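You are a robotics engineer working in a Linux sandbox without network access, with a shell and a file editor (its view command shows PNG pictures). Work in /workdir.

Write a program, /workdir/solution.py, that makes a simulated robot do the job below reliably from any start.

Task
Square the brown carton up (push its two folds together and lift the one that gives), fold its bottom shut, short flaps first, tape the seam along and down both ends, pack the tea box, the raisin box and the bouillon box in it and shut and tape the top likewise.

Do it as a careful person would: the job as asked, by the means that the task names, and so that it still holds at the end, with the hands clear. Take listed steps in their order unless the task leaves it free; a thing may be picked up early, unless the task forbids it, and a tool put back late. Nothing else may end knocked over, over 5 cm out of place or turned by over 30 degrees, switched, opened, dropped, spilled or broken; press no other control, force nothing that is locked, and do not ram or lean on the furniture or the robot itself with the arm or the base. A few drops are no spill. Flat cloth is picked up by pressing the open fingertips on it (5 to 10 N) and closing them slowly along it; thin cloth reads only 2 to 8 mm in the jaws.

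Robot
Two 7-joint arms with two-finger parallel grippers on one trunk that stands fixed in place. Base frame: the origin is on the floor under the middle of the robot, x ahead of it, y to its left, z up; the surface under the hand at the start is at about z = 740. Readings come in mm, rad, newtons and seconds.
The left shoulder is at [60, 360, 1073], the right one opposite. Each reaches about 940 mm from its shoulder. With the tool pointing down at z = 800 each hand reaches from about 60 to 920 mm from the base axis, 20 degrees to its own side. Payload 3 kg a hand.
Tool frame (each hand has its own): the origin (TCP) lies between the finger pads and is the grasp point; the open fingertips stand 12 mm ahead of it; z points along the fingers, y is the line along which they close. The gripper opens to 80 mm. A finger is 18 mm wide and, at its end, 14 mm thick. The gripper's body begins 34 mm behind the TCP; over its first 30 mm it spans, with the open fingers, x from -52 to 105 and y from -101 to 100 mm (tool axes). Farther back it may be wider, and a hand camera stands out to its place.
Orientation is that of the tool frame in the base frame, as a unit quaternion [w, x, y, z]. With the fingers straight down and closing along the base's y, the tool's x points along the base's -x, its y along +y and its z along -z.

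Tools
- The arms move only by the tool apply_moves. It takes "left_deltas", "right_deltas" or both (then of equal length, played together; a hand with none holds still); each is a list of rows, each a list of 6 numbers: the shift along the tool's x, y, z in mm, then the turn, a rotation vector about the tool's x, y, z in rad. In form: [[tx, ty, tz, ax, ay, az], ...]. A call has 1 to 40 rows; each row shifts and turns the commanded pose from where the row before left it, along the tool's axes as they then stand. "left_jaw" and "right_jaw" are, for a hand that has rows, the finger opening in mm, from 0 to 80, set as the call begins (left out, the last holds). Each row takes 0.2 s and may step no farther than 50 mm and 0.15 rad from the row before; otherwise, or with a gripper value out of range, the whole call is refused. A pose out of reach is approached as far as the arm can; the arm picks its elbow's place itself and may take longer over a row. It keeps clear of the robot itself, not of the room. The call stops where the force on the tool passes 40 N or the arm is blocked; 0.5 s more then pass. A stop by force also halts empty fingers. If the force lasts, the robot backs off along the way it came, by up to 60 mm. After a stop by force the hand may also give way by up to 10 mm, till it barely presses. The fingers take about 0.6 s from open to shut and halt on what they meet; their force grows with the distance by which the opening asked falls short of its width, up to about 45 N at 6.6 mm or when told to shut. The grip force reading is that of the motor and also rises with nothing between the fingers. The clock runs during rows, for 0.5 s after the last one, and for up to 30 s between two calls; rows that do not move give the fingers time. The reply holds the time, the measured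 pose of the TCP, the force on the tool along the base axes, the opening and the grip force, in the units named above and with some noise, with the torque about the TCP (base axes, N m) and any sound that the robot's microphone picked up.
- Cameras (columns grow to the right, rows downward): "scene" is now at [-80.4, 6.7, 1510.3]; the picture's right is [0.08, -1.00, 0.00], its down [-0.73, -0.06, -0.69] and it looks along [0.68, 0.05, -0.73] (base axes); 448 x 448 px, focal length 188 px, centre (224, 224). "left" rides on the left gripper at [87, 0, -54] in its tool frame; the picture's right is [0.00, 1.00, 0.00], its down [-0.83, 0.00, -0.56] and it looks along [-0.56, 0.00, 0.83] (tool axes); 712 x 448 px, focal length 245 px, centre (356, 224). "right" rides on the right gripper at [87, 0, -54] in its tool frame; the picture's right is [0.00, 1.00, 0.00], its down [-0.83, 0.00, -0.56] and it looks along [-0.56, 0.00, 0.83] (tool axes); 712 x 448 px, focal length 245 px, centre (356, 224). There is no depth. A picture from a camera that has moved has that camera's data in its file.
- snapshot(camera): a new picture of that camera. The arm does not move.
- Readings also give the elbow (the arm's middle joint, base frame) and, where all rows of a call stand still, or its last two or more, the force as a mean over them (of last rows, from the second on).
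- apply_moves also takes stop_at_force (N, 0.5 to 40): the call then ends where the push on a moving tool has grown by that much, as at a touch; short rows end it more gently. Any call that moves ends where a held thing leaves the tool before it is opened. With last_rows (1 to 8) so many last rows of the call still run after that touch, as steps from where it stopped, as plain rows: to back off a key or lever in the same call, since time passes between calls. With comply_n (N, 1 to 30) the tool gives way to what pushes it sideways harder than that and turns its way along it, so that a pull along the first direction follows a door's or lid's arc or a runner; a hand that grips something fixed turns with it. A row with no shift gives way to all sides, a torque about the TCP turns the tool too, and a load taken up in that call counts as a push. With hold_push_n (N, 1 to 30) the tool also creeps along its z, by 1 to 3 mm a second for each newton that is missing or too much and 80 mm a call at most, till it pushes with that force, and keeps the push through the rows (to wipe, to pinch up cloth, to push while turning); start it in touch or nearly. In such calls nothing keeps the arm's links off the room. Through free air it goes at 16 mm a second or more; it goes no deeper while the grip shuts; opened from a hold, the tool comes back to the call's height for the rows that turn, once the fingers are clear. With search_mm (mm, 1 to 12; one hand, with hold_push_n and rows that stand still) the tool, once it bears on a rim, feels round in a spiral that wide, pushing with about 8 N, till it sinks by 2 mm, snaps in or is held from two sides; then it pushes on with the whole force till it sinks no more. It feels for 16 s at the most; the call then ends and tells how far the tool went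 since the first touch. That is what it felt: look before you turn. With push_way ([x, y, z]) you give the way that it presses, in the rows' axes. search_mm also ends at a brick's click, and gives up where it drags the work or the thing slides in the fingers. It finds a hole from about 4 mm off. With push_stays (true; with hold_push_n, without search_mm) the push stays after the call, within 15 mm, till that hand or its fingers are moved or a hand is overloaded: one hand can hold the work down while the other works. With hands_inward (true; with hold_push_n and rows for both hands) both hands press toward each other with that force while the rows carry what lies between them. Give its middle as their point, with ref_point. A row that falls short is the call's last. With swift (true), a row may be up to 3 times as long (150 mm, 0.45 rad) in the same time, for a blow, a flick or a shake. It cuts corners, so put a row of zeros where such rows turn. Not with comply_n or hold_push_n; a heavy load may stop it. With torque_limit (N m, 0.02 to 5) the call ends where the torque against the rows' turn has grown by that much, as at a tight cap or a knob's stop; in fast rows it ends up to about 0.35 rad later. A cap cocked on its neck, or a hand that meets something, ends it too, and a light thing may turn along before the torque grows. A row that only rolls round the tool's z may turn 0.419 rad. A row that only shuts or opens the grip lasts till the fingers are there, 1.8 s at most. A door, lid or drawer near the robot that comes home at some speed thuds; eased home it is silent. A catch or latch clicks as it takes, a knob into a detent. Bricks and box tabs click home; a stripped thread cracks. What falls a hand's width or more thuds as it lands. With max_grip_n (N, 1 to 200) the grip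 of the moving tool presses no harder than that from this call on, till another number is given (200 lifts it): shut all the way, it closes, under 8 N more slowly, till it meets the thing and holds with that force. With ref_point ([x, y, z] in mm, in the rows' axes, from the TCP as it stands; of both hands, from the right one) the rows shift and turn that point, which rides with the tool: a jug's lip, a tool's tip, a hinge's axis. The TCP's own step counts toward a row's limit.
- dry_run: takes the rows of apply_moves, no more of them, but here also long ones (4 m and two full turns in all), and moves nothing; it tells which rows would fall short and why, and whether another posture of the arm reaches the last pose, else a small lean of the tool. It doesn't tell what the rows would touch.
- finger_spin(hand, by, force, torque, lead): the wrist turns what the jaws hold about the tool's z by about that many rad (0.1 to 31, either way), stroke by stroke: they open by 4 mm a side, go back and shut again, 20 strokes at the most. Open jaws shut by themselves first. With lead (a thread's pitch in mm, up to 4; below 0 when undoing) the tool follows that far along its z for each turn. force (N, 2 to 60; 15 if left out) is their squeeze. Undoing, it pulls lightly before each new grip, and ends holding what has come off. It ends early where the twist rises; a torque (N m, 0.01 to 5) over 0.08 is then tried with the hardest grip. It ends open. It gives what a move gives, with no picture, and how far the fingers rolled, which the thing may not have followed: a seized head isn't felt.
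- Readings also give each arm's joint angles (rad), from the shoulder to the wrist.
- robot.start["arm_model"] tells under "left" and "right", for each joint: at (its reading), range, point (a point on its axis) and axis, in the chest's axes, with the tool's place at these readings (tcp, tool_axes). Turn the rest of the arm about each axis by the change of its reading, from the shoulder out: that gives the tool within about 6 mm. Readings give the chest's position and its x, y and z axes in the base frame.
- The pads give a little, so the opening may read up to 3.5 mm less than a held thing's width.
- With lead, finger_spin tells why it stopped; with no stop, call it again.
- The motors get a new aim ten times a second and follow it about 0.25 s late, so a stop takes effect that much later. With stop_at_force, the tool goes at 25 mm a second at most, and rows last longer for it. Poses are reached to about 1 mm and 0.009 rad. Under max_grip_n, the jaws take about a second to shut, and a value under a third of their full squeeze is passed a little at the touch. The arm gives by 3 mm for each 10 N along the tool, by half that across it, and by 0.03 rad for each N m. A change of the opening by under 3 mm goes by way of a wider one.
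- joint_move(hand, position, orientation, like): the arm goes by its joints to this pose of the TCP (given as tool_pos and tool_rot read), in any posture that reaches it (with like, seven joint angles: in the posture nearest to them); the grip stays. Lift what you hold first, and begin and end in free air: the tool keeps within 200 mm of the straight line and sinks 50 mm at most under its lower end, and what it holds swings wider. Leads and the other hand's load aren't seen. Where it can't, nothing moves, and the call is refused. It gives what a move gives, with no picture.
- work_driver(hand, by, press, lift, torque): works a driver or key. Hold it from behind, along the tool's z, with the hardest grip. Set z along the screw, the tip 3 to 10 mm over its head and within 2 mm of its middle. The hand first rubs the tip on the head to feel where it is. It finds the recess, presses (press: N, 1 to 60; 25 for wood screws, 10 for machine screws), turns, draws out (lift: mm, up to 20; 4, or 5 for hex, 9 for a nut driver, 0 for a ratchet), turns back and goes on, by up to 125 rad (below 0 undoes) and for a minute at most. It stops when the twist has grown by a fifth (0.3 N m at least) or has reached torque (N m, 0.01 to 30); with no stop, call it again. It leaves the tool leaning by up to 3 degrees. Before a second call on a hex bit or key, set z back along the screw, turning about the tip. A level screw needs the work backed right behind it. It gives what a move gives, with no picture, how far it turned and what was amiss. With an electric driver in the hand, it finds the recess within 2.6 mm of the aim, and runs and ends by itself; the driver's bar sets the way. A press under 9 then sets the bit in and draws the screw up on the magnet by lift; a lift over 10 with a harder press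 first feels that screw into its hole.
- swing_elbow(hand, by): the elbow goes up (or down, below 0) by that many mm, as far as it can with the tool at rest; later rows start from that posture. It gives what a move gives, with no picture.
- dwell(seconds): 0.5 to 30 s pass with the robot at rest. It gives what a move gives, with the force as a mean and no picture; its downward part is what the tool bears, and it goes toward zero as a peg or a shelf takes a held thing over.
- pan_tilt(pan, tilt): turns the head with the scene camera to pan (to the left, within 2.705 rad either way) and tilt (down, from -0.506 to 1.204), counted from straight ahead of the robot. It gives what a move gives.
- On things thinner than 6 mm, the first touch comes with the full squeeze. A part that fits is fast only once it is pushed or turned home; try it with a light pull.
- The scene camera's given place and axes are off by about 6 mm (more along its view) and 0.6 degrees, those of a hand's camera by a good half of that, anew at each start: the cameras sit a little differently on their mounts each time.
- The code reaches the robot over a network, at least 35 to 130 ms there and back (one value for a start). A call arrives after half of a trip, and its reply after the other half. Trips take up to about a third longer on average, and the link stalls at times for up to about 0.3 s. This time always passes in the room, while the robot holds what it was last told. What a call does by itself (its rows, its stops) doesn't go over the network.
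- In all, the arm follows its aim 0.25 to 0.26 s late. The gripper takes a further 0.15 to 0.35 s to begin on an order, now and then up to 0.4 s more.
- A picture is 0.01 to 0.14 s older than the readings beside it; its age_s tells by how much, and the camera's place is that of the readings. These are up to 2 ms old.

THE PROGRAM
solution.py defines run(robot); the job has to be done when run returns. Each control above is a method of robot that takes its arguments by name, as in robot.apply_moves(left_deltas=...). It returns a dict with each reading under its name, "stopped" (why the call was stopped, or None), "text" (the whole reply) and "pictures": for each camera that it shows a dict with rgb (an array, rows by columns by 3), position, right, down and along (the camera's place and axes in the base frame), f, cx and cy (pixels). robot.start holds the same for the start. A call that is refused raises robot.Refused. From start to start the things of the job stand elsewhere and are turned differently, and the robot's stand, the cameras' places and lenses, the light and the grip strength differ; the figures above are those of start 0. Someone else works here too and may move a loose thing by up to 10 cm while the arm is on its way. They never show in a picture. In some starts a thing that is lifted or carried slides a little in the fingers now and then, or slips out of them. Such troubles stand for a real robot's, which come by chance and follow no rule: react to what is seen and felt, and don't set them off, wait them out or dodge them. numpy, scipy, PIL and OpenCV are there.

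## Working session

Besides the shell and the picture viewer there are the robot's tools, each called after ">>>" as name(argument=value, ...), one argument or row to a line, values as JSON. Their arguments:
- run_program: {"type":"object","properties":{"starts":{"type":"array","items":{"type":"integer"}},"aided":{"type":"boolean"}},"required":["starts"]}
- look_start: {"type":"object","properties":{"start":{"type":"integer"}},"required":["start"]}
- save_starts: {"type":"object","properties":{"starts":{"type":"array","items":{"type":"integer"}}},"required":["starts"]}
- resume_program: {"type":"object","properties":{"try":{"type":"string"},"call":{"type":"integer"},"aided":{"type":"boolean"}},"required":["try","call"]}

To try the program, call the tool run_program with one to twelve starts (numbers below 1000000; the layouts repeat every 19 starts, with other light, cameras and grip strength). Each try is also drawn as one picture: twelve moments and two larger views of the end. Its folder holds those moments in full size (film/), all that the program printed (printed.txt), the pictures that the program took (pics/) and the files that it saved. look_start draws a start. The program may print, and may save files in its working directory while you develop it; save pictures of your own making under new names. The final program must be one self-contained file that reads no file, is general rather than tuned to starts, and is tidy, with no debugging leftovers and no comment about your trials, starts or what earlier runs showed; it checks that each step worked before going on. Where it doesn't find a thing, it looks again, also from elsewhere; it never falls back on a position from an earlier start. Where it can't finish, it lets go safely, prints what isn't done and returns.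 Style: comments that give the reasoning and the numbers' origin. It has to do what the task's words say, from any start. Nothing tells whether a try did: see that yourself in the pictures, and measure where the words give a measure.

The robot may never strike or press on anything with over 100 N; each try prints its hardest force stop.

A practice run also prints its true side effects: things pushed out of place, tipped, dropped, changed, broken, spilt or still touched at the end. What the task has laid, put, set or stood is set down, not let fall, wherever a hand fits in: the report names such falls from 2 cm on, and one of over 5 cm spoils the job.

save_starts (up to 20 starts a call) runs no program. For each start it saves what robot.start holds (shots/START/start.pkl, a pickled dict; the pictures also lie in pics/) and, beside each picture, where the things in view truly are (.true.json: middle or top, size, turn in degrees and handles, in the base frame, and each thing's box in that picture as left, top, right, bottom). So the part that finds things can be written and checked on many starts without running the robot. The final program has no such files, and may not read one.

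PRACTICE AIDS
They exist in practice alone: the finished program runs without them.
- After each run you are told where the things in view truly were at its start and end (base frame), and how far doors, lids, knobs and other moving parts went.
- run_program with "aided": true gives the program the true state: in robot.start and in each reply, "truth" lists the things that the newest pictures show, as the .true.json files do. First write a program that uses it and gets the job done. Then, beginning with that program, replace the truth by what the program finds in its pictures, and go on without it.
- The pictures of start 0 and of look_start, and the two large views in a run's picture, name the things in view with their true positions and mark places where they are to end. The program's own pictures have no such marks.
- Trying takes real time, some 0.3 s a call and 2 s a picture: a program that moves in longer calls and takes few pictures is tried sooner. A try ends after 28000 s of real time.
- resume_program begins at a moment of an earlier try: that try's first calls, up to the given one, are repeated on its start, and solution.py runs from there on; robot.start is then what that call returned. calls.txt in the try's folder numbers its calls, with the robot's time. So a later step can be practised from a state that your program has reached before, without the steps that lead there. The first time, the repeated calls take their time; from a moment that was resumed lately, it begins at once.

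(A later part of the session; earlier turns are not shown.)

```bash
cd /workdir && sed -n 520,800p src/p4_job.py
```

```text
                    self.loads["right"] = self.gun_home
                    return
        raise Trouble("the tape gun would not stay in the hand")

    def roll_tape(self):
        """Rolls one strip up the far end, along the seam and down the near end, and tears it off on the blade."""
        frame, rim, rig = self.carton.frame(), self.carton.rim, self.rig
        wall, top = END + BOARD / 2 + ROLLER_RADIUS, BOARD / 2 + ROLLER_RADIUS    # the roller's axle at a touch
        slack = np.zeros(3)

        def roll(*stations, step=6):
            rig.go("right", *(shifted(self.rolling(*station), slack) for station in stations), step=step, rest=5)

        def press(toward, least):
            slack[:] += rig.press("right", frame.R @ toward, least, weight)

        rig.press("left", -Z, HOLD)
        roll((wall + 15, 28, 0), (wall + 15, -TAIL, 0), step=15)
        # The tape sticks from about 4 N on. The handle points along the push as nearly as the arm can reach.
        weight, width = rig.force("right"), rig.width("right")
        roll((wall - 6, -TAIL, 0))
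        press(-X, 5.2)
        roll((wall - 6, -2, 0), (wall - 8, 6, 5), (wall - 17, 8, 8), (wall - 28, top - 6, 8))
        # In a weak grip the gun gives way, and the roller stays caught on the edge till it is eased up.
        while (rig.force("right") - weight) @ frame.R @ X > 3 or rig.width("right") > width + 1:
            slack[2] += 2.5
            if slack[2] > 18:
                raise Trouble("the roller does not get over the edge")
            roll((wall - 28, top - 6, 8))
        press(-Z, 7)
        roll((35, top - 6, 8), step=8)
        press(-Z, 7)
        # The tape holds the far half shut now, so the left hand makes way and comes down behind the roller.
        rig.go("left", on_seam(frame, -45, 120, rim + 73), on_seam(frame, 35, 120, rim + 73))
        slack[:2] = 0
        roll((-85, top - 6, 14), step=10)
        press(-Z, 6)
        self.hold_down(55, 48)
        roll((1 - wall, top - 5, 30), (-9 - wall, 7, 40), (-9 - wall, -11, 85), (5 - wall, -11, 85), step=8)
        press(X, 6)
        roll((6 - wall, -TAIL, 85))
        press(X, 6)
        roll((-25 - wall, -TAIL, 85))
        for away in (70, 90, 110, 130, 150):
            roll((-away - wall, 5 - TAIL, 35), step=12)
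            if rig.heard("snap"):
                break
        else:
            raise Trouble("the tape did not tear off")
        rig.go("left", on_seam(frame, 35, 120, rim + 110), self.lookout("left"))
        self.carry("right", self.rolling(-190, 50, 20, -90), self.rolling(-30, 70, 35, -230))

    def taped(self):
        """Whether tape shows along the seam, down the far end and down the near one."""
        def deeper(view, strip):
            """How much deeper a brown the strip is than the card on both sides: 0.3 to 0.6 for tape."""
            middle, *beside = (np.median(view.read(view.tint, view.project(frame.points(
                [(x, y + dy, rim + z) for x, z in strip for dy in (-8, 8)]))), axis=0) for y in (0, -55, 55))
            return min((middle - beside) @ heading(300)[:2])

        views = self.see_carton()
        frame, rim = self.carton.frame(), self.carton.rim
        self.rig.move([{"left": frame.pose((172 * heading(42) + (rim + 65) * Z, leaning(heading(42), -10))),
                        "right": frame.pose((150 * heading(205) + (rim + 65) * Z, leaning(heading(205), 0)))}])
        far, near = self.look(*SIDES)
        self.rig.move([{hand: self.lookout(hand) for hand in SIDES}])
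        ends = [deeper(view, [(end * (END + BOARD / 2), -z) for z in range(16, 33, 4)]) for view, end in ((far, 1), (near, -1))]
        # Glare pales the glossy tape, so each stretch is judged by its better view, and two of seven are excused.
        seam = [max(deeper(view, [(x + dx, BOARD / 2) for dx in range(-12, 13, 4)]) for view in views)
                for x in range(-90, 91, 30)]
        print("TAPE", np.round(seam, 2).tolist(), np.round(ends, 2).tolist())
        return vec(sorted(seam)[2], *ends) > 0.13

    def put_gun_back(self):
        """Lays the gun where it was taken from, and picks it up once more if it fell short of there."""
        for _ in range(3):
            if "right" not in self.loads:
                self.fetch_gun()
            self.put("right", self.gun_home)
            self.rig.go("right", shifted(self.gun_home, 170 * Z), jaw=80)
            if self.find(self.gun, self.look("right")):
                miss = row(self.gun_home, self.gun.grasp())
                if norm(miss[:3]) < 25 and norm(miss[3:]) < math.radians(12):
                    self.gun_home = None
                    return
        raise Trouble("the tape gun is not back in its place")

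    def turn_round(self):
        """Turns the shut carton end for end between both hands, in the three strokes that the arms can reach."""
        def hands(frame, room, up=0.0):
            return clamp(frame, 0, self.carton.rim - 27 + up, half + room, 0, lean=15)

        for quarter, half, yaw in ((0, SIDE, 48), (90, END, 132), (180, SIDE, 180)):
            self.carton.state[2] = 70 + wrap(self.carton.state[2] - 70, 180)
            if self.carton.state[2] > yaw - 20:
                continue
            start, end = self.carton.frame(quarter), Frame(*self.spot.origin[:2], yaw - quarter)
            self.rig.move([hands(start, 30, 90), hands(start, 28)], jaws=both(50))
            self.rig.move([hands(start, room) for room in (18, 11, 6, 1, -3.5)], rest=3)
            self.feel(SIDES, start.R @ Y, 3, "the carton")
            self.rig.move([hands(start.toward(end, part), -3.5, 1) for part in span(0, 1, 0.06)], step=12)
            self.rig.move([hands(end, room) for room in (3, 10, 28)] + [hands(end, 30, 90)])
            self.carton.state[:3] = *end.origin[:2], wrap(yaw, 180)
            self.see_carton()

    def tape(self):
        if abs(self.carton.state[2]) > 20:
            self.turn_round()
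        for _ in range(3):
            if not self.fresh_tape:
                if min(self.carton.flaps[2:]) < 80 and self.rig.force("left")[2] < HOLD / 2:
                    self.fold_long_flaps()
                if self.rig.force("left")[2] < HOLD / 2:
                    self.hold_down(-45, 0)
                self.fetch_gun(self.rolling(95, 90, 40, -150), self.rolling(95, 80, 30))
                self.roll_tape()
                self.fresh_tape = True
            self.put_gun_back()
            seam, far_end, near_end = self.taped()
            self.fresh_tape = False
            if seam and near_end:
                if far_end:
                    return
                # At the far end the gun is a long lever, too long for a weak grip. At the near end it is not.
                self.turn_round()
        raise Trouble("the tape does not cover the seam and both ends")

    def turn_seam_ahead(self):
        self.pinch_flap()
        self.swivel(0)

    # ---- packing

    def tip_over(self):
        """Tips the carton toward the robot by a quarter turn, which is all that the wrists have room for."""
        rig, frame, spot = self.rig, self.carton.frame(), self.spot
        squeeze, on_end = SIDE - 3.5, LENGTH / 2 + BOARD
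        # Where the hands hold, and how high that is before and after. The second hold is
        # 12 nearer the opening, so that the grippers end clear of the table.
        x, before, below, attitude = {"standing": (0, OPEN, on_end, "on end"),
                                      "on end": (12, on_end, SEALED + 12, "standing")}[self.carton.attitude]
        with self.leading_to(Carton(attitude, True, *spot.origin[:2], 0)):
            rig.move([clamp(frame, x, 1020, 170, 10), clamp(frame, x, TABLE + before, 120, 50)], jaws=both(50))
            rig.move([clamp(frame, x, TABLE + before, half, 50) for half in (105, 95, 88, 83, 78, squeeze)], rest=3)
            self.feel(SIDES, Y, 3, "the carton")
            rig.move([clamp(frame.toward(spot, tip / 90), x * (1 - tip / 90), TABLE + 6 + before * cos(tip) + below * sin(tip),
                            squeeze, 50 - tip) for tip in span(0, 90, 6)], step=8)
            rig.move([clamp(spot, 0, TABLE + below, half, -40) for half in (squeeze, 83)], step=3)
            rig.move([clamp(spot, 0, TABLE + below, 97, -40), clamp(spot, 0, 920, 115, -20), clamp(spot, 0, 1000, 140, 0)])

    def bend_out(self, frame, hands, half, crease, farthest, leans):
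        """Bends flaps outward so far that they stay out, since the hand is wider than the opening."""
        def at(fold, up=0.0):
            lean = np.interp(fold, (-120, 0), leans)
            return {hand: frame.pose(at_flap(vec(0, SIDES[hand] * half, self.carton.middle + crease + up),
                                             SIDES[hand] * Y, fold, 56, leaning(SIDES[hand] * Y, lean), inside=True))
                    for hand in hands}

        self.rig.move([at(4, 70)], jaws=dict.fromkeys(hands, 70))
        self.rig.move([at(fold) for fold in span(4, farthest, 6)], step=10, rest=4)
        self.feel(hands, Z, 1.5, "a flap")
        self.rig.move([at(fold) for fold in span(farthest, -30, 15)] + [at(-30, 80)])

    def spread_long_flap(self):
        """Bends one long flap out and turns it toward the robot. The other stays upright, to hold the carton by."""
        self.pinch_flap()
        if self.carton.flaps[2] > -40:
            self.bend_out(self.carton.frame(), ["left"], SIDE, LONG_CREASE, -130, (15, 36))
            self.rig.go("left", shifted(self.lookout("left"), 100 * Y))
            self.carton.flaps[2] = -66
        self.swivel(90)

    def spread_short_flaps(self):
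        self.bend_out(self.carton.frame(90), SIDES, END, SHORT_CREASE, -120, (25, 25))
        self.carton.flaps[:2] = -60
        self.see_carton()

    def stow(self, box, side):
        """Sets the box in the hand down in the carton: at its right end (side -1), its left end (1) or between (0)."""
        # At the ends the hand rolls by 22 degrees, so that its body clears the end wall.
        roll = 22 * side
        height = TABLE + 2 * BOARD + (box.size[2] + 2) * cos(roll) + box.size[1] / 2 * abs(sin(roll))
        pose = self.carton.frame(90).pose((vec(-4, 48 * side, height), turn(X, roll) @ leaning(-X, -12)))
        over = shifted(pose, (OVER_FLAPS - height) * Z)
        if self.carry("left", over, shifted(pose, 110 * Z)) and self.carry("left", shifted(pose, -4 * Z), stop_at_force=5):
            if self.rig.pose("left")[0][2] > self.carton.rim - 12:
                raise Trouble(f"the {box.name} does not go down into the carton")
            self.release("left", box.size[1] + 6)
        self.rig.shift("left", (OVER_FLAPS - self.rig.aim["left"][0][2]) * Z)

    def holds(self, box):
        """Whether the box's colour shows on the carton's floor, over at least a third of its smaller face."""
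        frame = self.carton.frame(90)
        self.rig.go("left", frame.pose((vec(65, 0, OVER_FLAPS + 30), DOWN)), jaw=80)
        view, = self.look("left")
        floor = frame.points([(x, y, TABLE + 40) for x in range(-74, 75, 2) for y in range(-104, 105, 2)])
        area = 4 * view.read(view.mask(*box.colours).astype(np.float32), view.project(floor)).sum()
        print("AREA", box.name, area, box.size[0] * box.size[1], [round(4 * view.read(view.mask(c).astype(np.float32), view.project(floor)).sum()) for c in BOXES])
        return area > box.size[0] * box.size.min() / 3

    def pack(self, name, side):
        box = next(box for box in self.boxes if name in box.colours)
        self.step_aside(*SIDES)
        for _ in range(6):
            hold = self.approach(box, **PACKING_GRIP)
            if hold is None:
                self.park(box)
            elif self.take("left", box.frame().pose(hold), box.size[1], 25, lift=OVER_FLAPS - hold[0][2]):
                self.stow(box, side)
                if self.holds(box):
                    self.see_carton(["left"])
                    self.boxes.remove(box)
                    return
                self.step_aside("left")
        raise Trouble(f"the {box.name} is not in the carton")

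    # ---- when a step fails

    def let_go(self):
        """Backs both hands out of the work, and sets what they carry down where it came from."""
        for hand in reversed(SIDES):
            if hand in self.loads and self.carry(hand, *(shifted(self.rig.aim[hand], by) for by in (70 * Z, 120 * Z - 50 * X))):
                self.put(hand, self.loads[hand])
        for hand in SIDES:
            if 1.5 < self.rig.width(hand) < 12:
                self.rig.grip(hand, 30)
        backed = {hand: shifted(pose, -50 * pose[1][:, 2]) for hand, pose in self.rig.aim.items()}
        self.rig.move([backed, {hand: shifted(pose, max(0, 1050 - pose[0][2]) * Z) for hand, pose in backed.items()}], step=15)

    def attempt(self, name, step):
        """Does a step, and after a mishap takes a fresh look and does it again, twice at most."""
        for _ in range(2):
            try:
                return step()
            except Trouble as trouble:
                print(f"Trying again to {name}: {trouble}")
            self.let_go()
            if self.spot:
                self.see_carton()
        return step()

    def steps(self):
        def shutting(end):
            return [(f"fold the {end}'s short flaps", self.fold_short_flaps),
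                    (f"turn the {end}'s seam ahead", self.turn_seam_ahead),
                    (f"fold the {end}'s long flaps", self.fold_long_flaps),
                    (f"tape the {end}", self.tape)]

        return [("find the things", self.survey),
                ("make room", self.clear_room),
                ("open the carton", self.open_up),
                ("stand it up", self.stand_up),
                ("square it", self.square),
                *shutting("bottom"),
                ("tip the carton on end", self.tip_over),
                ("tip it onto its bottom", self.tip_over),
                ("spread a long flap", self.spread_long_flap),
                ("spread the short flaps", self.spread_short_flaps),
                *((f"pack the {name} box", functools.partial(self.pack, name, side)) for name, side in zip(BOXES, (-1, 1, 0))),
                *shutting("top")]


def run(robot):
    job = Job(robot)
    steps = job.steps()
    for number, (name, step) in enumerate(steps):
        try:
            job.attempt(name, step)
        except Trouble as trouble:
            print(f"Could not {name}: {trouble}")
            print("Not done:", "; ".join(name for name, _ in steps[number:]))
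            try:
                job.let_go()
            except Trouble as hindrance:
                print("Could not clear the hands:", hindrance)
            return
    print("The carton is packed and taped.")
```

```bash
cd /workdir && cat src/p1_geometry.py src/p3_rig.py
```

```text
"""Set up a flat carton, tape its bottom, pack three boxes in it, and shut and tape its top.

Lengths are in mm, angles in degrees, forces in N, places in the robot's base frame.
A pose is a pair (position, 3 x 3 axes).

The carton weighs under 1 N and a crease takes about 0.3 N m to bend, so one hand alone would only
shove it about. Every fold is therefore made by both hands against each other, or by one while the
other holds, and the carton is turned between steps so that the flaps in work lie left and right.
"""
import contextlib
import copy
import functools
import itertools
import math

import cv2
import numpy as np
from scipy.spatial.transform import Rotation

# ---------------------------------------------------------------- geometry

X, Y, Z = np.eye(3)
SIDES = {"left": 1, "right": -1}
TABLE = 740.0


def vec(*numbers):
    return np.array(numbers, float)


def norm(v):
    return float(np.linalg.norm(v))


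def sin(angle):
    return math.sin(math.radians(angle))


def cos(angle):
    return math.cos(math.radians(angle))


def wrap(angle, period=360):
    return (angle + period / 2) % period - period / 2


def span(start, end, step):
    """Even steps from start to end, both included, none longer than step."""
    return np.linspace(start, end, max(1, math.ceil(abs(end - start) / step)) + 1)


def heading(angle):
    return vec(cos(angle), sin(angle), 0)


def turn(axis, angle):
    return cv2.Rodrigues(np.asarray(axis, float) * math.radians(angle))[0]


def axes(fingers, camera_side):
    return np.column_stack([camera_side, np.cross(fingers, camera_side), fingers])


def leaning(out, lean):
    """Axes of a hand whose camera is on the side `out` and whose wrist leans that way from upright."""
    return axes(-cos(lean) * Z - sin(lean) * out, cos(lean) * out - sin(lean) * Z)


DOWN = leaning(-X, 0)


def with_point(point, R, at):
    """The pose with axes R that brings `point` of the tool frame to the place `at`."""
    return np.asarray(at, float) - R @ np.asarray(point, float), R


class Frame:
    """A place and heading on the table. Heights stay those of the base frame."""

    def __init__(self, x, y, yaw=0.0):
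        self.origin, self.yaw, self.R = vec(x, y, 0), yaw, turn(Z, yaw)

    def points(self, P):
        return self.origin + np.asarray(P, float) @ self.R.T

    def local(self, P):
        return (np.asarray(P, float) - self.origin) @ self.R

    def pose(self, pose):
        return self.points(pose[0]), self.R @ pose[1]

    def toward(self, other, part):
        x, y, _ = self.origin + part * (other.origin - self.origin)
        return Frame(x, y, self.yaw + part * (other.yaw - self.yaw))


# ---------------------------------------------------------------- the things, as sets of convex parts

# Each thing has a state, the doubt in each of its numbers before a look, the colours of its parts, and a blot:
# the height and size of the first colour's patch, and how far its middle may be from that of the patch.
# guises() are the other ways in which it may be found: fallen on another side, half open, with flaps sprung up.

CUBE = np.array(list(itertools.product((0, 1), repeat=3)), float)

# The carton is 210 x 150 mm inside, of 3.5 mm board. Heights count from the middle of its walls.
LENGTH, WIDTH, BOARD, FLAP = 210.0, 150.0, 3.5, 75.0
END, SIDE = (LENGTH + BOARD) / 2, (WIDTH + BOARD) / 2   # from the middle to a short, a long flap's crease
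SHORT_CREASE, LONG_CREASE = 47.0, 51.0                  # the long flaps fold over the short ones
SEALED = LONG_CREASE + BOARD / 2                        # to the outside of a shut end
OPEN = LONG_CREASE + FLAP                               # to the edge of an open one

BOXES = {"raisin": (85.0, 54.0, 30.0), "bouillon": (75.0, 45.0, 32.0), "tea": (105.0, 56.0, 40.0)}

# The tape gun lies on its side. Its frame has x from the handle toward the roller, and z up.
GUN_HEIGHT = 29.0                       # of that frame over the table
# The gun is held on its handle, as near the roll as the fingers fit. Even there its weight turns it
# between the pads till the handle's end lies against the hand, at 19 degrees; so it is taken that way.
GUN_GRIP, GUN_HOLD = vec(-41, -16.7, 0), leaning(-X, 19)
GUN_ROLLER = vec(142, -50.5, 0)
ROLLER_RADIUS = 12.0


def block(low, high):
    return np.asarray(low, float) + CUBE * np.subtract(high, low)


def drum(x, y, radius, *heights):
    return np.array([(x + radius * cos(angle), y + radius * sin(angle), z) for z in heights for angle in range(0, 360, 15)])


GUN_HANDLE = np.vstack([block(vec(-152.5, -27.7, -17) + bevel, vec(-22, -5.7, 15) - bevel) for bevel in 3.5 - 3.5 * np.eye(3)])
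GUN_HUB, GUN_REEL = drum(37, 9.8, 37.4, 24), drum(37, 9.8, 53.5, -25, 23)
GUN_NOSE = np.vstack([drum(*GUN_ROLLER[:2], ROLLER_RADIUS, -25, 23), drum(85, 35, 0.5, -25, 23)])     # the tape's run to the roller


class Gun:
    """State: x, y, yaw, and how far its nose is tipped up. After a fall it may also be rolled about its handle."""
    name = "tape gun"
    blot = 785, 120, 110
    RESTS = [(0, 0), (-90, 24), (-90, -27), (90, 7), (180, 0)]      # roll and tip with which it comes to rest

    def __init__(self, place=(0, 0, 0), roll=0, tip=0):
        self.roll = roll
        # The tape has the carton's colour, so it is matched only where the red hub is hidden.
        self.colours, self.shapes = (["red", "card", "card"], [GUN_HANDLE, GUN_REEL, GUN_NOSE]) if roll else (
            ["red"], [GUN_HANDLE, GUN_HUB])
        # The side plate begins at x = -42. Upside down the fingers have to stay behind it; on edge they grip it too.
        offset, self.width = {0: ((0, 0, 0), 22.0), 90: ((6, 0, -7), 44.0), 180: ((-18, 0, 0), 22.0)}[abs(roll)]
        self.grip = GUN_GRIP + offset
        self.state, self.doubt = vec(*place, tip), vec(30, 30, 15, 10 if roll else 0.01)

    def frame(self):
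        return Frame(*self.state[:3])

    def guises(self):
        return [vars(Gun(self.state[:3], *rest)) for rest in self.RESTS]

    def points(self, P, state):
        R = turn(Y, -state[3]) @ turn(X, self.roll)
        height = max(GUN_HEIGHT, -min(np.vstack([GUN_REEL, GUN_NOSE]) @ R[2]))
        return Frame(*state[:3]).points(P @ R.T + (TABLE + height) * Z)

    def parts(self, state):
        return [self.points(shape, state) for shape in self.shapes]

    def grasp(self):
        return self.points(self.grip, self.state), self.frame().R @ turn(Y, -self.state[3]) @ GUN_HOLD


class Box:
    """State: x, y, yaw. The size is given as it lies: length, width, height."""
    blot = 760, 60, 30

    def __init__(self, name, size):
        self.name, self.colours, self.size = name + " box", [name], vec(*size)
        self.state, self.doubt = np.zeros(3), vec(30, 30, 20)

    def frame(self):
        return Frame(*self.state[:3])

    def guises(self):
        return [{"size": self.size[[0, 2, 1]]}]

    def parts(self, state):
        return [Frame(*state).points((CUBE - (0.5, 0.5, 0)) * self.size + TABLE * Z)]


class Carton:
    """State: x, y, yaw, the angle between its walls, and how far the four flaps in work are folded in.

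    Its own axes are a (along the seam), b (across) and c (out of the end in work). Standing or
    lying, yaw is the heading of a; on end, that of c. The flaps are those at +a, -a, +b and -b.
    """
    name, colours = "carton", ["card"]
    blot = 747, 260, 70
    ATTITUDES = {"standing": np.eye(3), "lying": np.column_stack([X, Z, -Y]), "on end": np.column_stack([-Z, Y, X])}

    def __init__(self, attitude, sealed, x, y, yaw, corner=90.0, flaps=(0, 0, 0, 0)):
        self.attitude, self.sealed = attitude, sealed     # sealed: the end that is not in work is shut
        self.state = vec(x, y, yaw, corner, *flaps)
        self.doubt = vec(30, 30, 15, 5, 10, 10, 10, 10)

    def frame(self, quarter=0):
        """The carton's place; with quarter = 90, turned so that the seam runs along the frame's y."""
        x, y, yaw = self.state[:3]
        return Frame(x, y, yaw - quarter)

    @property
    def middle(self):
        """Height of the walls' middle when it stands."""
        return TABLE + (SEALED if self.sealed else OPEN)

    @property
    def rim(self):
        return self.middle + LONG_CREASE

    @property
    def flaps(self):
        return self.state[4:]

    def guises(self):
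        if self.attitude == "lying":
            return [{"state": vec(*self.state[:3], corner, 0, 0, 0, 0), "doubt": vec(30, 30, 15, 10, 1, 1, 1, 1)}
                    for corner in (163, 138, 114)]
        return [{"state": vec(*self.state[:4], *np.minimum(self.flaps, (60, 60, 42, 42)))}]

    def parts(self, state):
        a, b = X * LENGTH / 2, heading(state[3]) * WIDTH / 2
        panels = []
        for (middle, along, crease), fold in zip(
                ((a, b, SHORT_CREASE), (-a, -b, SHORT_CREASE), (b, -a, LONG_CREASE), (-b, a, LONG_CREASE)), state[4:]):
            out = vec(along[1], -along[0], 0) / norm(along)
            centre = middle + out * BOARD / 2
            panels.append((centre - crease * Z, 2 * along, BOARD * out, 2 * crease * Z))
            # The slots between the flaps take about 2.5 mm off each of their sides.
            slotted = 2 * along * (1 - 2.5 / norm(along))
            for up, angle in ((Z, fold), (-Z, 90.0 * self.sealed)):
                panels.append((centre + crease * up, slotted, BOARD * (cos(angle) * out + sin(angle) * up),
                               FLAP * (cos(angle) * up - sin(angle) * out)))
        panels = np.array(panels)
        corners = (panels[:, :1] + (CUBE - (0.5, 0.5, 0)) @ panels[:, 1:]) @ self.ATTITUDES[self.attitude].T
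        height = {"standing": self.middle, "lying": TABLE + BOARD + b[1], "on end": TABLE + BOARD + LENGTH / 2}
        return list(Frame(*state[:3]).points(corners + height[self.attitude] * Z))


# ---------------------------------------------------------------- moving

class Trouble(Exception):
    """A step that did not work, in words."""


SHOULDERS = {hand: vec(60, 360 * side, 1073) for hand, side in SIDES.items()}
# Joint angles with the elbow up and a little outward, for a hand above the work.
ELBOW_UP = [0.1, 0.0, 0.3, 2.2, 0.25, 0.8, -0.9]
# The two edges of the fingertips: on the camera's side, which is the lower one when the hand leans, and opposite.
HEEL, TOE = vec(9, 0, 12), vec(-9, 0, 12)


def reaches(hand, pose):
    """Whether the arm is long enough: its wrist joint lies 209 behind the TCP and 88 off the tool's axis."""
    x, y, z = (SHOULDERS[hand] - pose[0]) @ pose[1]
    return math.hypot(math.hypot(x, y) - 88, z + 209) < 705     # 719 with the elbow straight


def shifted(pose, by):
    return pose[0] + by, pose[1]


def row(start, end):
    """Shift and turn from one pose to another, in the axes of the first."""
    return np.concatenate([(end[0] - start[0]) @ start[1], Rotation.from_matrix(start[1].T @ end[1]).as_rotvec()])


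def after(pose, step):
    return pose[0] + pose[1] @ step[:3], pose[1] @ cv2.Rodrigues(step[3:])[0]


def both(value):
    return dict.fromkeys(SIDES, value)


class Rig:
    """The robot, moved by poses in the base frame."""

    def __init__(self, robot):
        self.robot, self.reply = robot, robot.start
        self.aim = {hand: self.pose(hand) for hand in SIDES}
        self.mounts = {hand: np.zeros(6) for hand in SIDES}
        self.casts = both(TABLE_CAST)

    def pose(self, hand):
        w, x, y, z = self.reply[hand + "_tool_rot"]
        return vec(*self.reply[hand + "_tool_pos"]), Rotation.from_quat([x, y, z, w]).as_matrix()

    def force(self, hand):
        return vec(*self.reply[hand + "_wrist_force"])

    def width(self, hand):
        return self.reply[hand + "_width"]

    def heard(self, sound):
        return sound in str(self.reply.get("heard"))

    def look(self, *hands):
        return [View(self.robot.snapshot(camera=hand)["pictures"][hand], self.casts[hand], self.mounts[hand])
                for hand in hands]

    def call(self, control, **arguments):
        try:
            self.reply = control(**arguments)
        except self.robot.Refused as refusal:
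            raise Trouble(str(refusal)) from refusal
        return self.reply["stopped"]

    def move(self, legs, step=40.0, jaws=None, rest=0, **options):
        """Leads the hands straight from leg to leg (each a dict of hand: pose), `step` mm in 0.2 s at most.

        Returns whether a touch that was asked for ended the move. Any other stop is a Trouble.
        """
        jaws = jaws or {}
        hands = [hand for hand in SIDES if hand in jaws or any(hand in leg for leg in legs)]
        track = [dict(self.aim)]
        for leg in legs:
            start = track[-1]
            ways = {hand: row(start[hand], leg.get(hand, start[hand])) for hand in hands}
            count = int(max(max(norm(way[:3]) / step, norm(way[3:]) / 0.14) for way in ways.values()) - 0.01) + 1
            track += [{hand: after(start[hand], ways[hand] * k / count) for hand in hands} for k in range(1, count + 1)]
        track += track[-1:] * rest
        for first in range(0, len(track) - 1, 40):
            part = track[first:first + 41]
            rows = {hand + "_deltas": [row(a[hand], b[hand]).tolist() for a, b in zip(part, part[1:])] for hand in hands}
            openings = {hand + "_jaw": float(width) for hand, width in jaws.items() if first == 0}
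            stop = self.call(self.robot.apply_moves, **rows, **openings, **options)
            short = "out of reach" in self.reply["text"]
            # Rows count from the commanded poses. After a stop those are where the hands stand.
            if stop:
                self.aim = {hand: self.pose(hand) for hand in SIDES}
                if "as much as was asked" in stop:
                    return True
                raise Trouble(stop)
            for hand in hands:
                # An unloaded hand is within 1 mm of its pose, so leaning on the reading keeps errors from adding up.
                trust = 1 if short else vec(0.5, 0.5, 0.5, 0.1, 0.1, 0.1) * (norm(self.force(hand)) < 1.5)
                self.aim[hand] = after(part[-1][hand], trust * row(part[-1][hand], self.pose(hand)))
            if short and max(norm(self.aim[hand][0] - part[-1][hand][0]) for hand in hands) > 20:
                raise Trouble("a pose is out of reach")
        return False

    def unwind(self, hand):
        """The arm picks its elbow's place itself, and in time lets it wander inward, into the other's way."""
        if abs(self.reply[hand + "_joint angles"][2] - ELBOW_UP[2]) > 0.5:
            self.call(self.robot.joint_move, hand=hand, position=self.reply[hand + "_tool_pos"],
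                      orientation=self.reply[hand + "_tool_rot"], like=ELBOW_UP)
            self.aim[hand] = self.pose(hand)

    def go(self, hand, *poses, jaw=None, **options):
        return self.move([{hand: pose} for pose in poses], jaws=None if jaw is None else {hand: jaw}, **options)

    def shift(self, hand, by, **options):
        return self.go(hand, shifted(self.aim[hand], by), **options)

    def press(self, hand, toward, least, weight=0.0):
        """Shifts the hand till it presses with `least` or a little more, or what it holds pries the jaws apart."""
        # The arm gives by about 1 mm for each newton at the roller, and by less than half that at the fingers.
        width, give, way, step = self.width(hand), 1.0, 0.0, 0.0
        for _ in range(9):
            lack = least + 2.5 - (weight - self.force(hand)) @ toward
            if abs(lack) < 2.5 or self.width(hand) > width + 0.6:
                return way * toward
            if lack * step < 0:
                give /= 2.5
            step = np.clip(give * lack, -4, 4)
            self.shift(hand, step * toward, rest=5)
            way += step
        raise Trouble(f"the {hand} hand does not bear on the carton")

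    def grip(self, hand, width, force=200):
        self.go(hand, self.aim[hand], jaw=width, max_grip_n=force)
        return self.width(hand)


# ---------------------------------------------------------------- poses of the hands at the carton

# A finger's corners along its length: it thickens from 14 at its end to 25 near the gripper's body.
FINGERS = np.array([(x, side * np.interp(z, (-22, -5), (25, 14)), z)
                    for x in (-9, 9) for side in (-1, 1) for z in np.arange(-34, 12.1, 0.5)])


def at_flap(crease, out, fold, radius, R, inside=False):
    """Fingers with axes R against a flap that is folded in by `fold`, their tips `radius` from its crease."""
    along = cos(fold) * Z - sin(fold) * out
    face = (cos(fold) * out + sin(fold) * Z) * (-1 if inside else 1)
    corners = (FINGERS - 12 * Z) @ R.T
    sunk = -(corners[radius + corners @ along <= FLAP] @ face).min()
    return with_point(12 * Z, R, crease + radius * along + (sunk + BOARD / 2) * face)


def clamp(frame, x, z, half, pitch, lean=45):
    """Both hands against opposite walls. They lean outward, so that only the fingertips touch."""
    return {hand: frame.pose(with_point(TOE, turn(Y, pitch) @ leaning(side * Y, lean), (x, side * half, z)))
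            for hand, side in SIDES.items()}


def on_seam(frame, x, y, z):
    """The open left hand turned across the seam by 15 degrees, so that a fingertip is on each long flap."""
    return frame.pose(with_point(HEEL, leaning(heading(105), 45), (x, y, z)))
```

```bash
cd /workdir && cat src/p2_vision.py; cat dev/build.py; cat dev/sum.sh dev/lg.sh dev/ed.py
```

```text
# ---------------------------------------------------------------- seeing

# Colours are judged by log(R/G) and log(B/G), which shade does not change. The table is the
# reference for a camera's cast; white lies at WHITE from it. Glare only moves a colour toward
# white, so each material keeps its direction from there: (hue from, hue to, least saturation).
TABLE_CAST, WHITE = vec(-0.105, -0.165), vec(0.07, 0.16)
HUES = {"table": (227, 266, 0.07), "card": (288, 334, 0.12), "red": (336, 375, 0.33),
        "tea": (185, 225, 0.11), "raisin": (25, 85, 0.07), "bouillon": (267, 289, 0.2)}


class View:
    """One picture, with its camera's geometry and its pixels sorted by material."""

    def __init__(self, picture, cast, mount):
        self.mount, self.floor = mount, False
        self.eye = vec(*picture["position"])
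        self.axes = np.column_stack([picture["right"], picture["down"], picture["along"]])
        self.focal, self.centre = picture["f"], vec(picture["cx"], picture["cy"]) - 0.5
        self.rgb = cv2.GaussianBlur(np.asarray(picture["rgb"], np.float32), (0, 0), 0.8)
        self.shape = self.rgb.shape[:2]
        logs = np.log(self.rgb + 4)
        chroma = logs[..., [0, 2]] - logs[..., [1]]
        self.cast = self.table_colour(chroma, cast)
        self.tint = (chroma - self.cast - WHITE).astype(np.float32)
        self.saturation = np.hypot(self.tint[..., 0], self.tint[..., 1])
        self.hue = np.degrees(np.arctan2(self.tint[..., 1], self.tint[..., 0]))

    def table_colour(self, chroma, guess):
        """The commonest colour near the guess, among unclipped pixels where the table should be."""
        x, y = self.ground(TABLE)
        bright = self.rgb.max(axis=2)
        sample = chroma[(x > 590) & (x < 950) & (y > -750) & (y < 330) & (bright > 40) & (bright < 240)][::7]
        for radius in (0.17, 0.1, 0.06, 0.04, 0.04):
            near = sample[np.linalg.norm(sample - guess, axis=1) < radius]
            if len(near) > 150:
                guess = np.median(near, axis=0)
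        return guess

    def camera(self):
        """Place and axes of the camera, corrected by how it sits on its mount."""
        return self.eye + self.axes @ self.mount[:3], self.axes @ cv2.Rodrigues(np.radians(self.mount[3:]))[0]

    def project(self, points):
        eye, R = self.camera()
        seen = (points - eye) @ R
        return self.centre + self.focal * seen[..., :2] / np.maximum(seen[..., 2:], 1.0)

    def ground(self, height):
        """x and y at which each pixel's ray comes down to that height."""
        eye, R = self.camera()
        rows, columns = np.indices(self.shape, dtype=np.float32)
        u, v = (columns - self.centre[0]) / self.focal, (rows - self.centre[1]) / self.focal
        ray = [R[i, 0] * u + R[i, 1] * v + R[i, 2] for i in range(3)]
        reach = (height - eye[2]) / np.minimum(ray[2], -1e-3)
        return eye[0] + reach * ray[0], eye[1] + reach * ray[1]

    def mask(self, colour):
        low, high, saturation = HUES[colour]
        return ((self.hue - low) % 360 < high - low) & (self.saturation > saturation)

    def evidence(self, *colours):
        """1 on these colours, 0 on others, and in between on what is grey: print, glare or the robot."""
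        image = np.where(self.saturation < 0.07, 0.3, 0)
        for colour in colours:
            image = np.where(self.mask(colour), np.where(self.floor & (colour == "card"), np.nan, 1), image)
        return image.astype(np.float32)

    def leave_out_floor(self, table):
        """The floor is as brown as the carton, so brown seen past the table's edge tells nothing."""
        x, y = self.ground(TABLE)
        self.floor = (x < table.front + 3) | (y > table.left - 3)

    def read(self, image, pixels, outside=0.0):
        flat = np.asarray(pixels, np.float32).reshape(-1, pixels.shape[-2], 2)
        values = cv2.remap(image, flat, None, cv2.INTER_LINEAR, borderValue=(outside,) * 3)
        return values.reshape(pixels.shape[:-1] + image.shape[2:])

    def holds(self, pixels, border=3):
        return np.all((pixels > border) & (pixels < vec(*self.shape[::-1]) - border - 1), axis=-1)


def outline(view, parts, spacing=5.0):
    """Points on the outline of the parts in a view: their two corners, the share of the second, the normal."""
    pixels = view.project(np.vstack(parts))
    hulls, first = [], 0
    for part in parts:
        hulls.append(first + cv2.convexHull(pixels[first:first + len(part)].astype(np.float32), returnPoints=False)[:, 0])
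        first += len(part)
    start, end = np.concatenate(hulls), np.concatenate([np.roll(hull, -1) for hull in hulls])
    edges = pixels[end] - pixels[start]
    lengths = np.maximum(np.linalg.norm(edges, axis=1), 1e-6)
    normals = edges[:, ::-1] * (1, -1) / lengths[:, None]
    counts = np.minimum(np.round(lengths / spacing), 60).astype(int)
    edge = np.repeat(np.arange(len(counts)), counts)
    share = np.concatenate([(np.arange(n) + 0.5) / max(n, 1) for n in counts])[:, None]
    corners = np.vstack(parts)
    at = view.project(corners[start[edge]] * (1 - share) + corners[end[edge]] * share)
    keep = view.holds(at)
    bounds = np.cumsum([0] + [len(hull) for hull in hulls[:-1]])
    for beyond in (1.0, 4.0):
        depth = (at + beyond * normals[edge]) @ normals.T - np.sum(pixels[start] * normals, axis=1)
        keep &= np.maximum.reduceat(depth, bounds, axis=1).min(axis=1) > 0 if len(at) else keep
    return start[edge][keep], end[edge][keep], share[keep], normals[edge][keep], at[keep]


def find_edges(view, evidence, at, normals, reach):
    """How far along each normal the colour ends, in pixels, and whether it clearly does."""
    steps = np.arange(-reach - 4, reach + 4.5, 1.0)
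    profile = view.read(evidence, at[:, None] + steps[:, None] * normals[:, None], np.nan)
    drop = np.nan_to_num(sum(profile[:, 4 - k:len(steps) - 4 - k] - profile[:, 4 + k:len(steps) - 4 + k]
                             for k in range(1, 5)) / 4)
    best = np.argmax(drop * (1 - 0.3 * (steps[4:-4] / reach) ** 2), axis=1)
    found = drop[np.arange(len(at)), best] > 0.4
    # Colour bleeds a little across an edge; the edge itself is where the picture changes fastest.
    fine = steps[4:-4][best][:, None] + np.arange(-2.25, 2.3, 0.5)
    change = np.sum(np.diff(view.read(view.rgb, at[:, None] + fine[..., None] * normals[:, None]), axis=1) ** 2, axis=2)
    weight = change ** 2 + 1e-6
    return np.sum(weight * (fine[:, 1:] - 0.25), axis=1) / weight.sum(axis=1), found


def fit(things, views, reaches=(14, 10, 6, 4, 3, 3), mounts=()):
    """Moves the things, and the given camera mounts, till the outlines lie on the pictures' edges.

    Returns the share of outline points that then lie on an edge.
    """
    unknowns = [thing.state for thing in things] + list(mounts)
    # A hand's camera sits about 3.5 mm and 0.35 degrees off its stated place.
    doubt = np.concatenate([thing.doubt for thing in things] + [vec(3, 3, 3, 0.3, 0.3, 0.3)] * len(mounts))
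    prior = np.concatenate(unknowns)
    slots = [(array, i) for array in unknowns for i in range(len(array))]
    evidence = {(thing, view): view.evidence(*thing.colours) for thing in things for view in views}
    matches = []

    def misses():
        corners = {thing: np.vstack(thing.parts(thing.state)) for thing in things}
        return np.concatenate([
            np.sum((view.project(corners[thing][a] * (1 - share) + corners[thing][b] * share) - edge) * normals, axis=1)
            for thing, view, a, b, share, normals, edge in matches])

    for reach in reaches:
        matches, total = [], 0
        for thing, view in evidence:
            a, b, share, normals, at = outline(view, thing.parts(thing.state))
            if len(at):
                offset, ok = find_edges(view, evidence[thing, view], at, normals, reach)
                matches.append((thing, view, a[ok], b[ok], share[ok], normals[ok], (at + offset[:, None] * normals)[ok]))
                total += np.sum(np.isfinite(view.read(evidence[thing, view], at + 4 * normals)))
        if sum(len(match[2]) for match in matches) < 8:
            return 0.0
        miss, slopes = misses(), []
        for array, i in slots:
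            array[i] += 0.01
            slopes.append((misses() - miss) / 0.01)
            array[i] -= 0.01
        slopes, step = np.array(slopes).T, np.zeros(len(slots))
        for tolerance in (reach, reach / 2, reach / 3, reach / 3):
            # Neighbouring points err alike, so each counts as a measurement good to about 2 pixels.
            weighted = slopes.T * (0.25 / (1 + ((miss + slopes @ step) / tolerance) ** 2) ** 2)
            step = np.linalg.solve(weighted @ slopes + np.diag(doubt ** -2.0),
                                   (prior - np.concatenate(unknowns)) / doubt ** 2 - weighted @ miss)
        for (array, i), change in zip(slots, step):
            array[i] += change
    return float(np.sum(np.abs(misses()) < 2.0) / max(total, len(miss)))


def search(thing, views, radius, yaws):
    """Puts the thing at the place and heading, around its present ones, where most of it has its colours."""
    chance = np.random.default_rng(0)
    parts = thing.parts(thing.state)
    body = thing.frame().local([chance.dirichlet(np.full(len(part), 1.2 / len(part)), 180 // len(parts)) @ part for part in parts])
    paints = np.resize(thing.colours, len(parts))
    layers = [(view, np.vstack(body[paints == colour]), cv2.GaussianBlur(np.nan_to_num(view.evidence(colour), nan=0.5), (0, 0), 3))
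              for view in views for colour in np.unique(paints)]
    steps = np.linspace(-radius, radius, 21)
    shifts = np.array([(x, y, 0) for x in steps for y in steps]) + thing.frame().origin
    yaws = thing.state[2] + np.asarray(yaws, float)
    scores = np.array([sum(view.read(image, view.project(shifts[:, None] + points @ turn(Z, yaw).T), 0.3).mean(axis=1)
                           for view, points, image in layers) for yaw in yaws])
    k, i = np.unravel_index(np.argmax(scores), scores.shape)
    thing.state[:3] = shifts[i, 0], shifts[i, 1], yaws[k]


def patch(views, colour, height, size, table):
    """Where on the table the views show most of a colour within a square of that size."""
    cell = 5.0
    x, y = np.meshgrid(np.arange(table.front, table.front + 480, cell), np.arange(table.left - 1320, table.left, cell))
    grid = np.dstack([x, y, np.full(x.shape, height)])
    votes, looks = np.zeros(x.shape, np.float32), np.zeros(x.shape, np.float32)
    for view in views:
        pixels = view.project(grid)
        votes += view.read(view.mask(colour) * np.minimum(view.saturation / 0.3, 1), pixels)
        looks += view.holds(pixels)
    cells = int(size / cell) | 1
    density = cv2.GaussianBlur(votes / np.maximum(looks, 1), (0, 0), cells / 3, borderType=cv2.BORDER_CONSTANT)
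    best = np.unravel_index(np.argmax(density), density.shape)
    return x[best], y[best]


def match(thing, views, radius, table):
    """Fits the thing after a search within that radius of its place, or all over the table for None."""
    if radius is None:
        height, size, radius = thing.blot
        thing.state[:2] = patch(views, thing.colours[0], height, size, table)
    if radius:
        search(thing, views, radius, range(-180, 180, 8) if isinstance(thing, Gun) else range(-90, 90, 6))
    return fit([thing], views)


def darkness(views, frame, x):
    """How much darker than the card beside it the flat carton's flaps are along a line at that x."""
    rows = [end * y for end in (-1, 1) for y in range(60, 121, 5)]
    grid = frame.points([[(x + across, y, TABLE + 2 * BOARD) for across in range(-12, 13)] for y in rows])
    lines = [view.read(view.rgb, view.project(grid)).mean(axis=2) + 1 for view in views if view.holds(view.project(grid)).all()]
    return sum(1 - np.median(line.min(axis=1) / np.median(line, axis=1)) for line in lines)


class Table:
    """The table's front edge (x) and left edge (y), found where its colour ends."""

    def __init__(self, views):
        x, y = np.meshgrid(np.arange(420, 760, 2.0), np.arange(-400, 700, 2.0), indexing="ij")
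        grid = np.dstack([x, y, np.full(x.shape, TABLE)])
        votes = sum(view.read(view.mask("table").astype(np.float32), view.project(grid)) for view in views)
        green = votes / np.maximum(sum(view.holds(view.project(grid)) for view in views), 1)
        rows = green[:, y[0] < 300].mean(axis=1)
        self.front = float(x[np.argmax(rows[8:] - rows[:-8]) + 4, 0])
        columns = green[(x[:, 0] > self.front + 10) & (x[:, 0] < self.front + 70)].mean(axis=0)
        self.left = float(y[0, np.argmax(np.cumsum((columns - 0.5) * (y[0] > 150)))])

#!/usr/bin/env python3
# build.py final | build.py LAST [trydir stage] [+extra.py]
import sys,glob,pickle,base64
src=''.join(open(f).read()+('\n' if i<3 else '') for i,f in enumerate(sorted(glob.glob('/workdir/src/p*.py'))))
a=[x for x in sys.argv[1:] if x[0]!='+']; ex=[x[1:] for x in sys.argv[1:] if x[0]=='+']
if a[0]!='final':
    res=[]
    for t,k in zip(a[1::2],a[2::2]):
        f=glob.glob(f'/workdir/runs/{t}*/**/state.pkl',recursive=True)[0]; st=pickle.load(open(f,'rb'))['states'][int(k)]
        res.append(base64.b64encode(st)); print(f.split('/')[3],'resume at call',pickle.loads(st)[1])
    src+=open('/workdir/dev/wrap.py').read()+f'LAST={a[0]}\nRESUME={res!r}\n'+''.join(open(e).read() for e in ex)
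open('/workdir/solution.py','w').write(src); compile(src,'s','exec')
#!/bin/bash
/workdir/dev/show.sh 0 $1 | sed 's/(the readings are from after the stop); the commanded pose is now the measured one//; s/; the commanded pose is now the measured one//; s/the force on the tool passed its limit//; s/approached as far as the arm can//' | cut -c1-230
#!/bin/bash
# lg.sh try from to
sed -n "/^ #$2 /,/^ #$3 /p" /workdir/runs/$1/log.txt | grep -v ' pic[0-9]* \(left\|right\)$' | sed 's/(the readings are from after the stop); the commanded pose is now the measured one//; s/the force on the tool passed its limit//' | cut -c1-${4:-210}
import glob
def ed(n,*pairs):
    p=glob.glob(f'/workdir/src/p{n}*.py')[0] if isinstance(n,int) else n; s=open(p).read()
    for a,b in zip(pairs[::2],pairs[1::2]):
        if s.count(a)!=1: print('!! count',s.count(a),a[:70]); continue
        s=s.replace(a,b)
    open(p,'w').write(s)
def method(n,name,text):
    """replace a whole def (method or function) by text"""
    import re
    p=glob.glob(f'/workdir/src/p{n}*.py')[0]; L=open(p).read().split('\n')
    i=[k for k,l in enumerate(L) if re.match(rf'( {{4}})?def {name}\(',l)]
    if len(i)!=1: print('!! def',name,len(i)); return
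    i=i[0]; ind=len(L[i])-len(L[i].lstrip()); j=i+1
    while j<len(L) and (not L[j].strip() or len(L[j])-len(L[j].lstrip())>ind): j+=1
    while not L[j-1].strip(): j-=1
    L[i:j]=text.strip('\n').split('\n') if text.strip() else []; open(p,'w').write('\n'.join(L))
```

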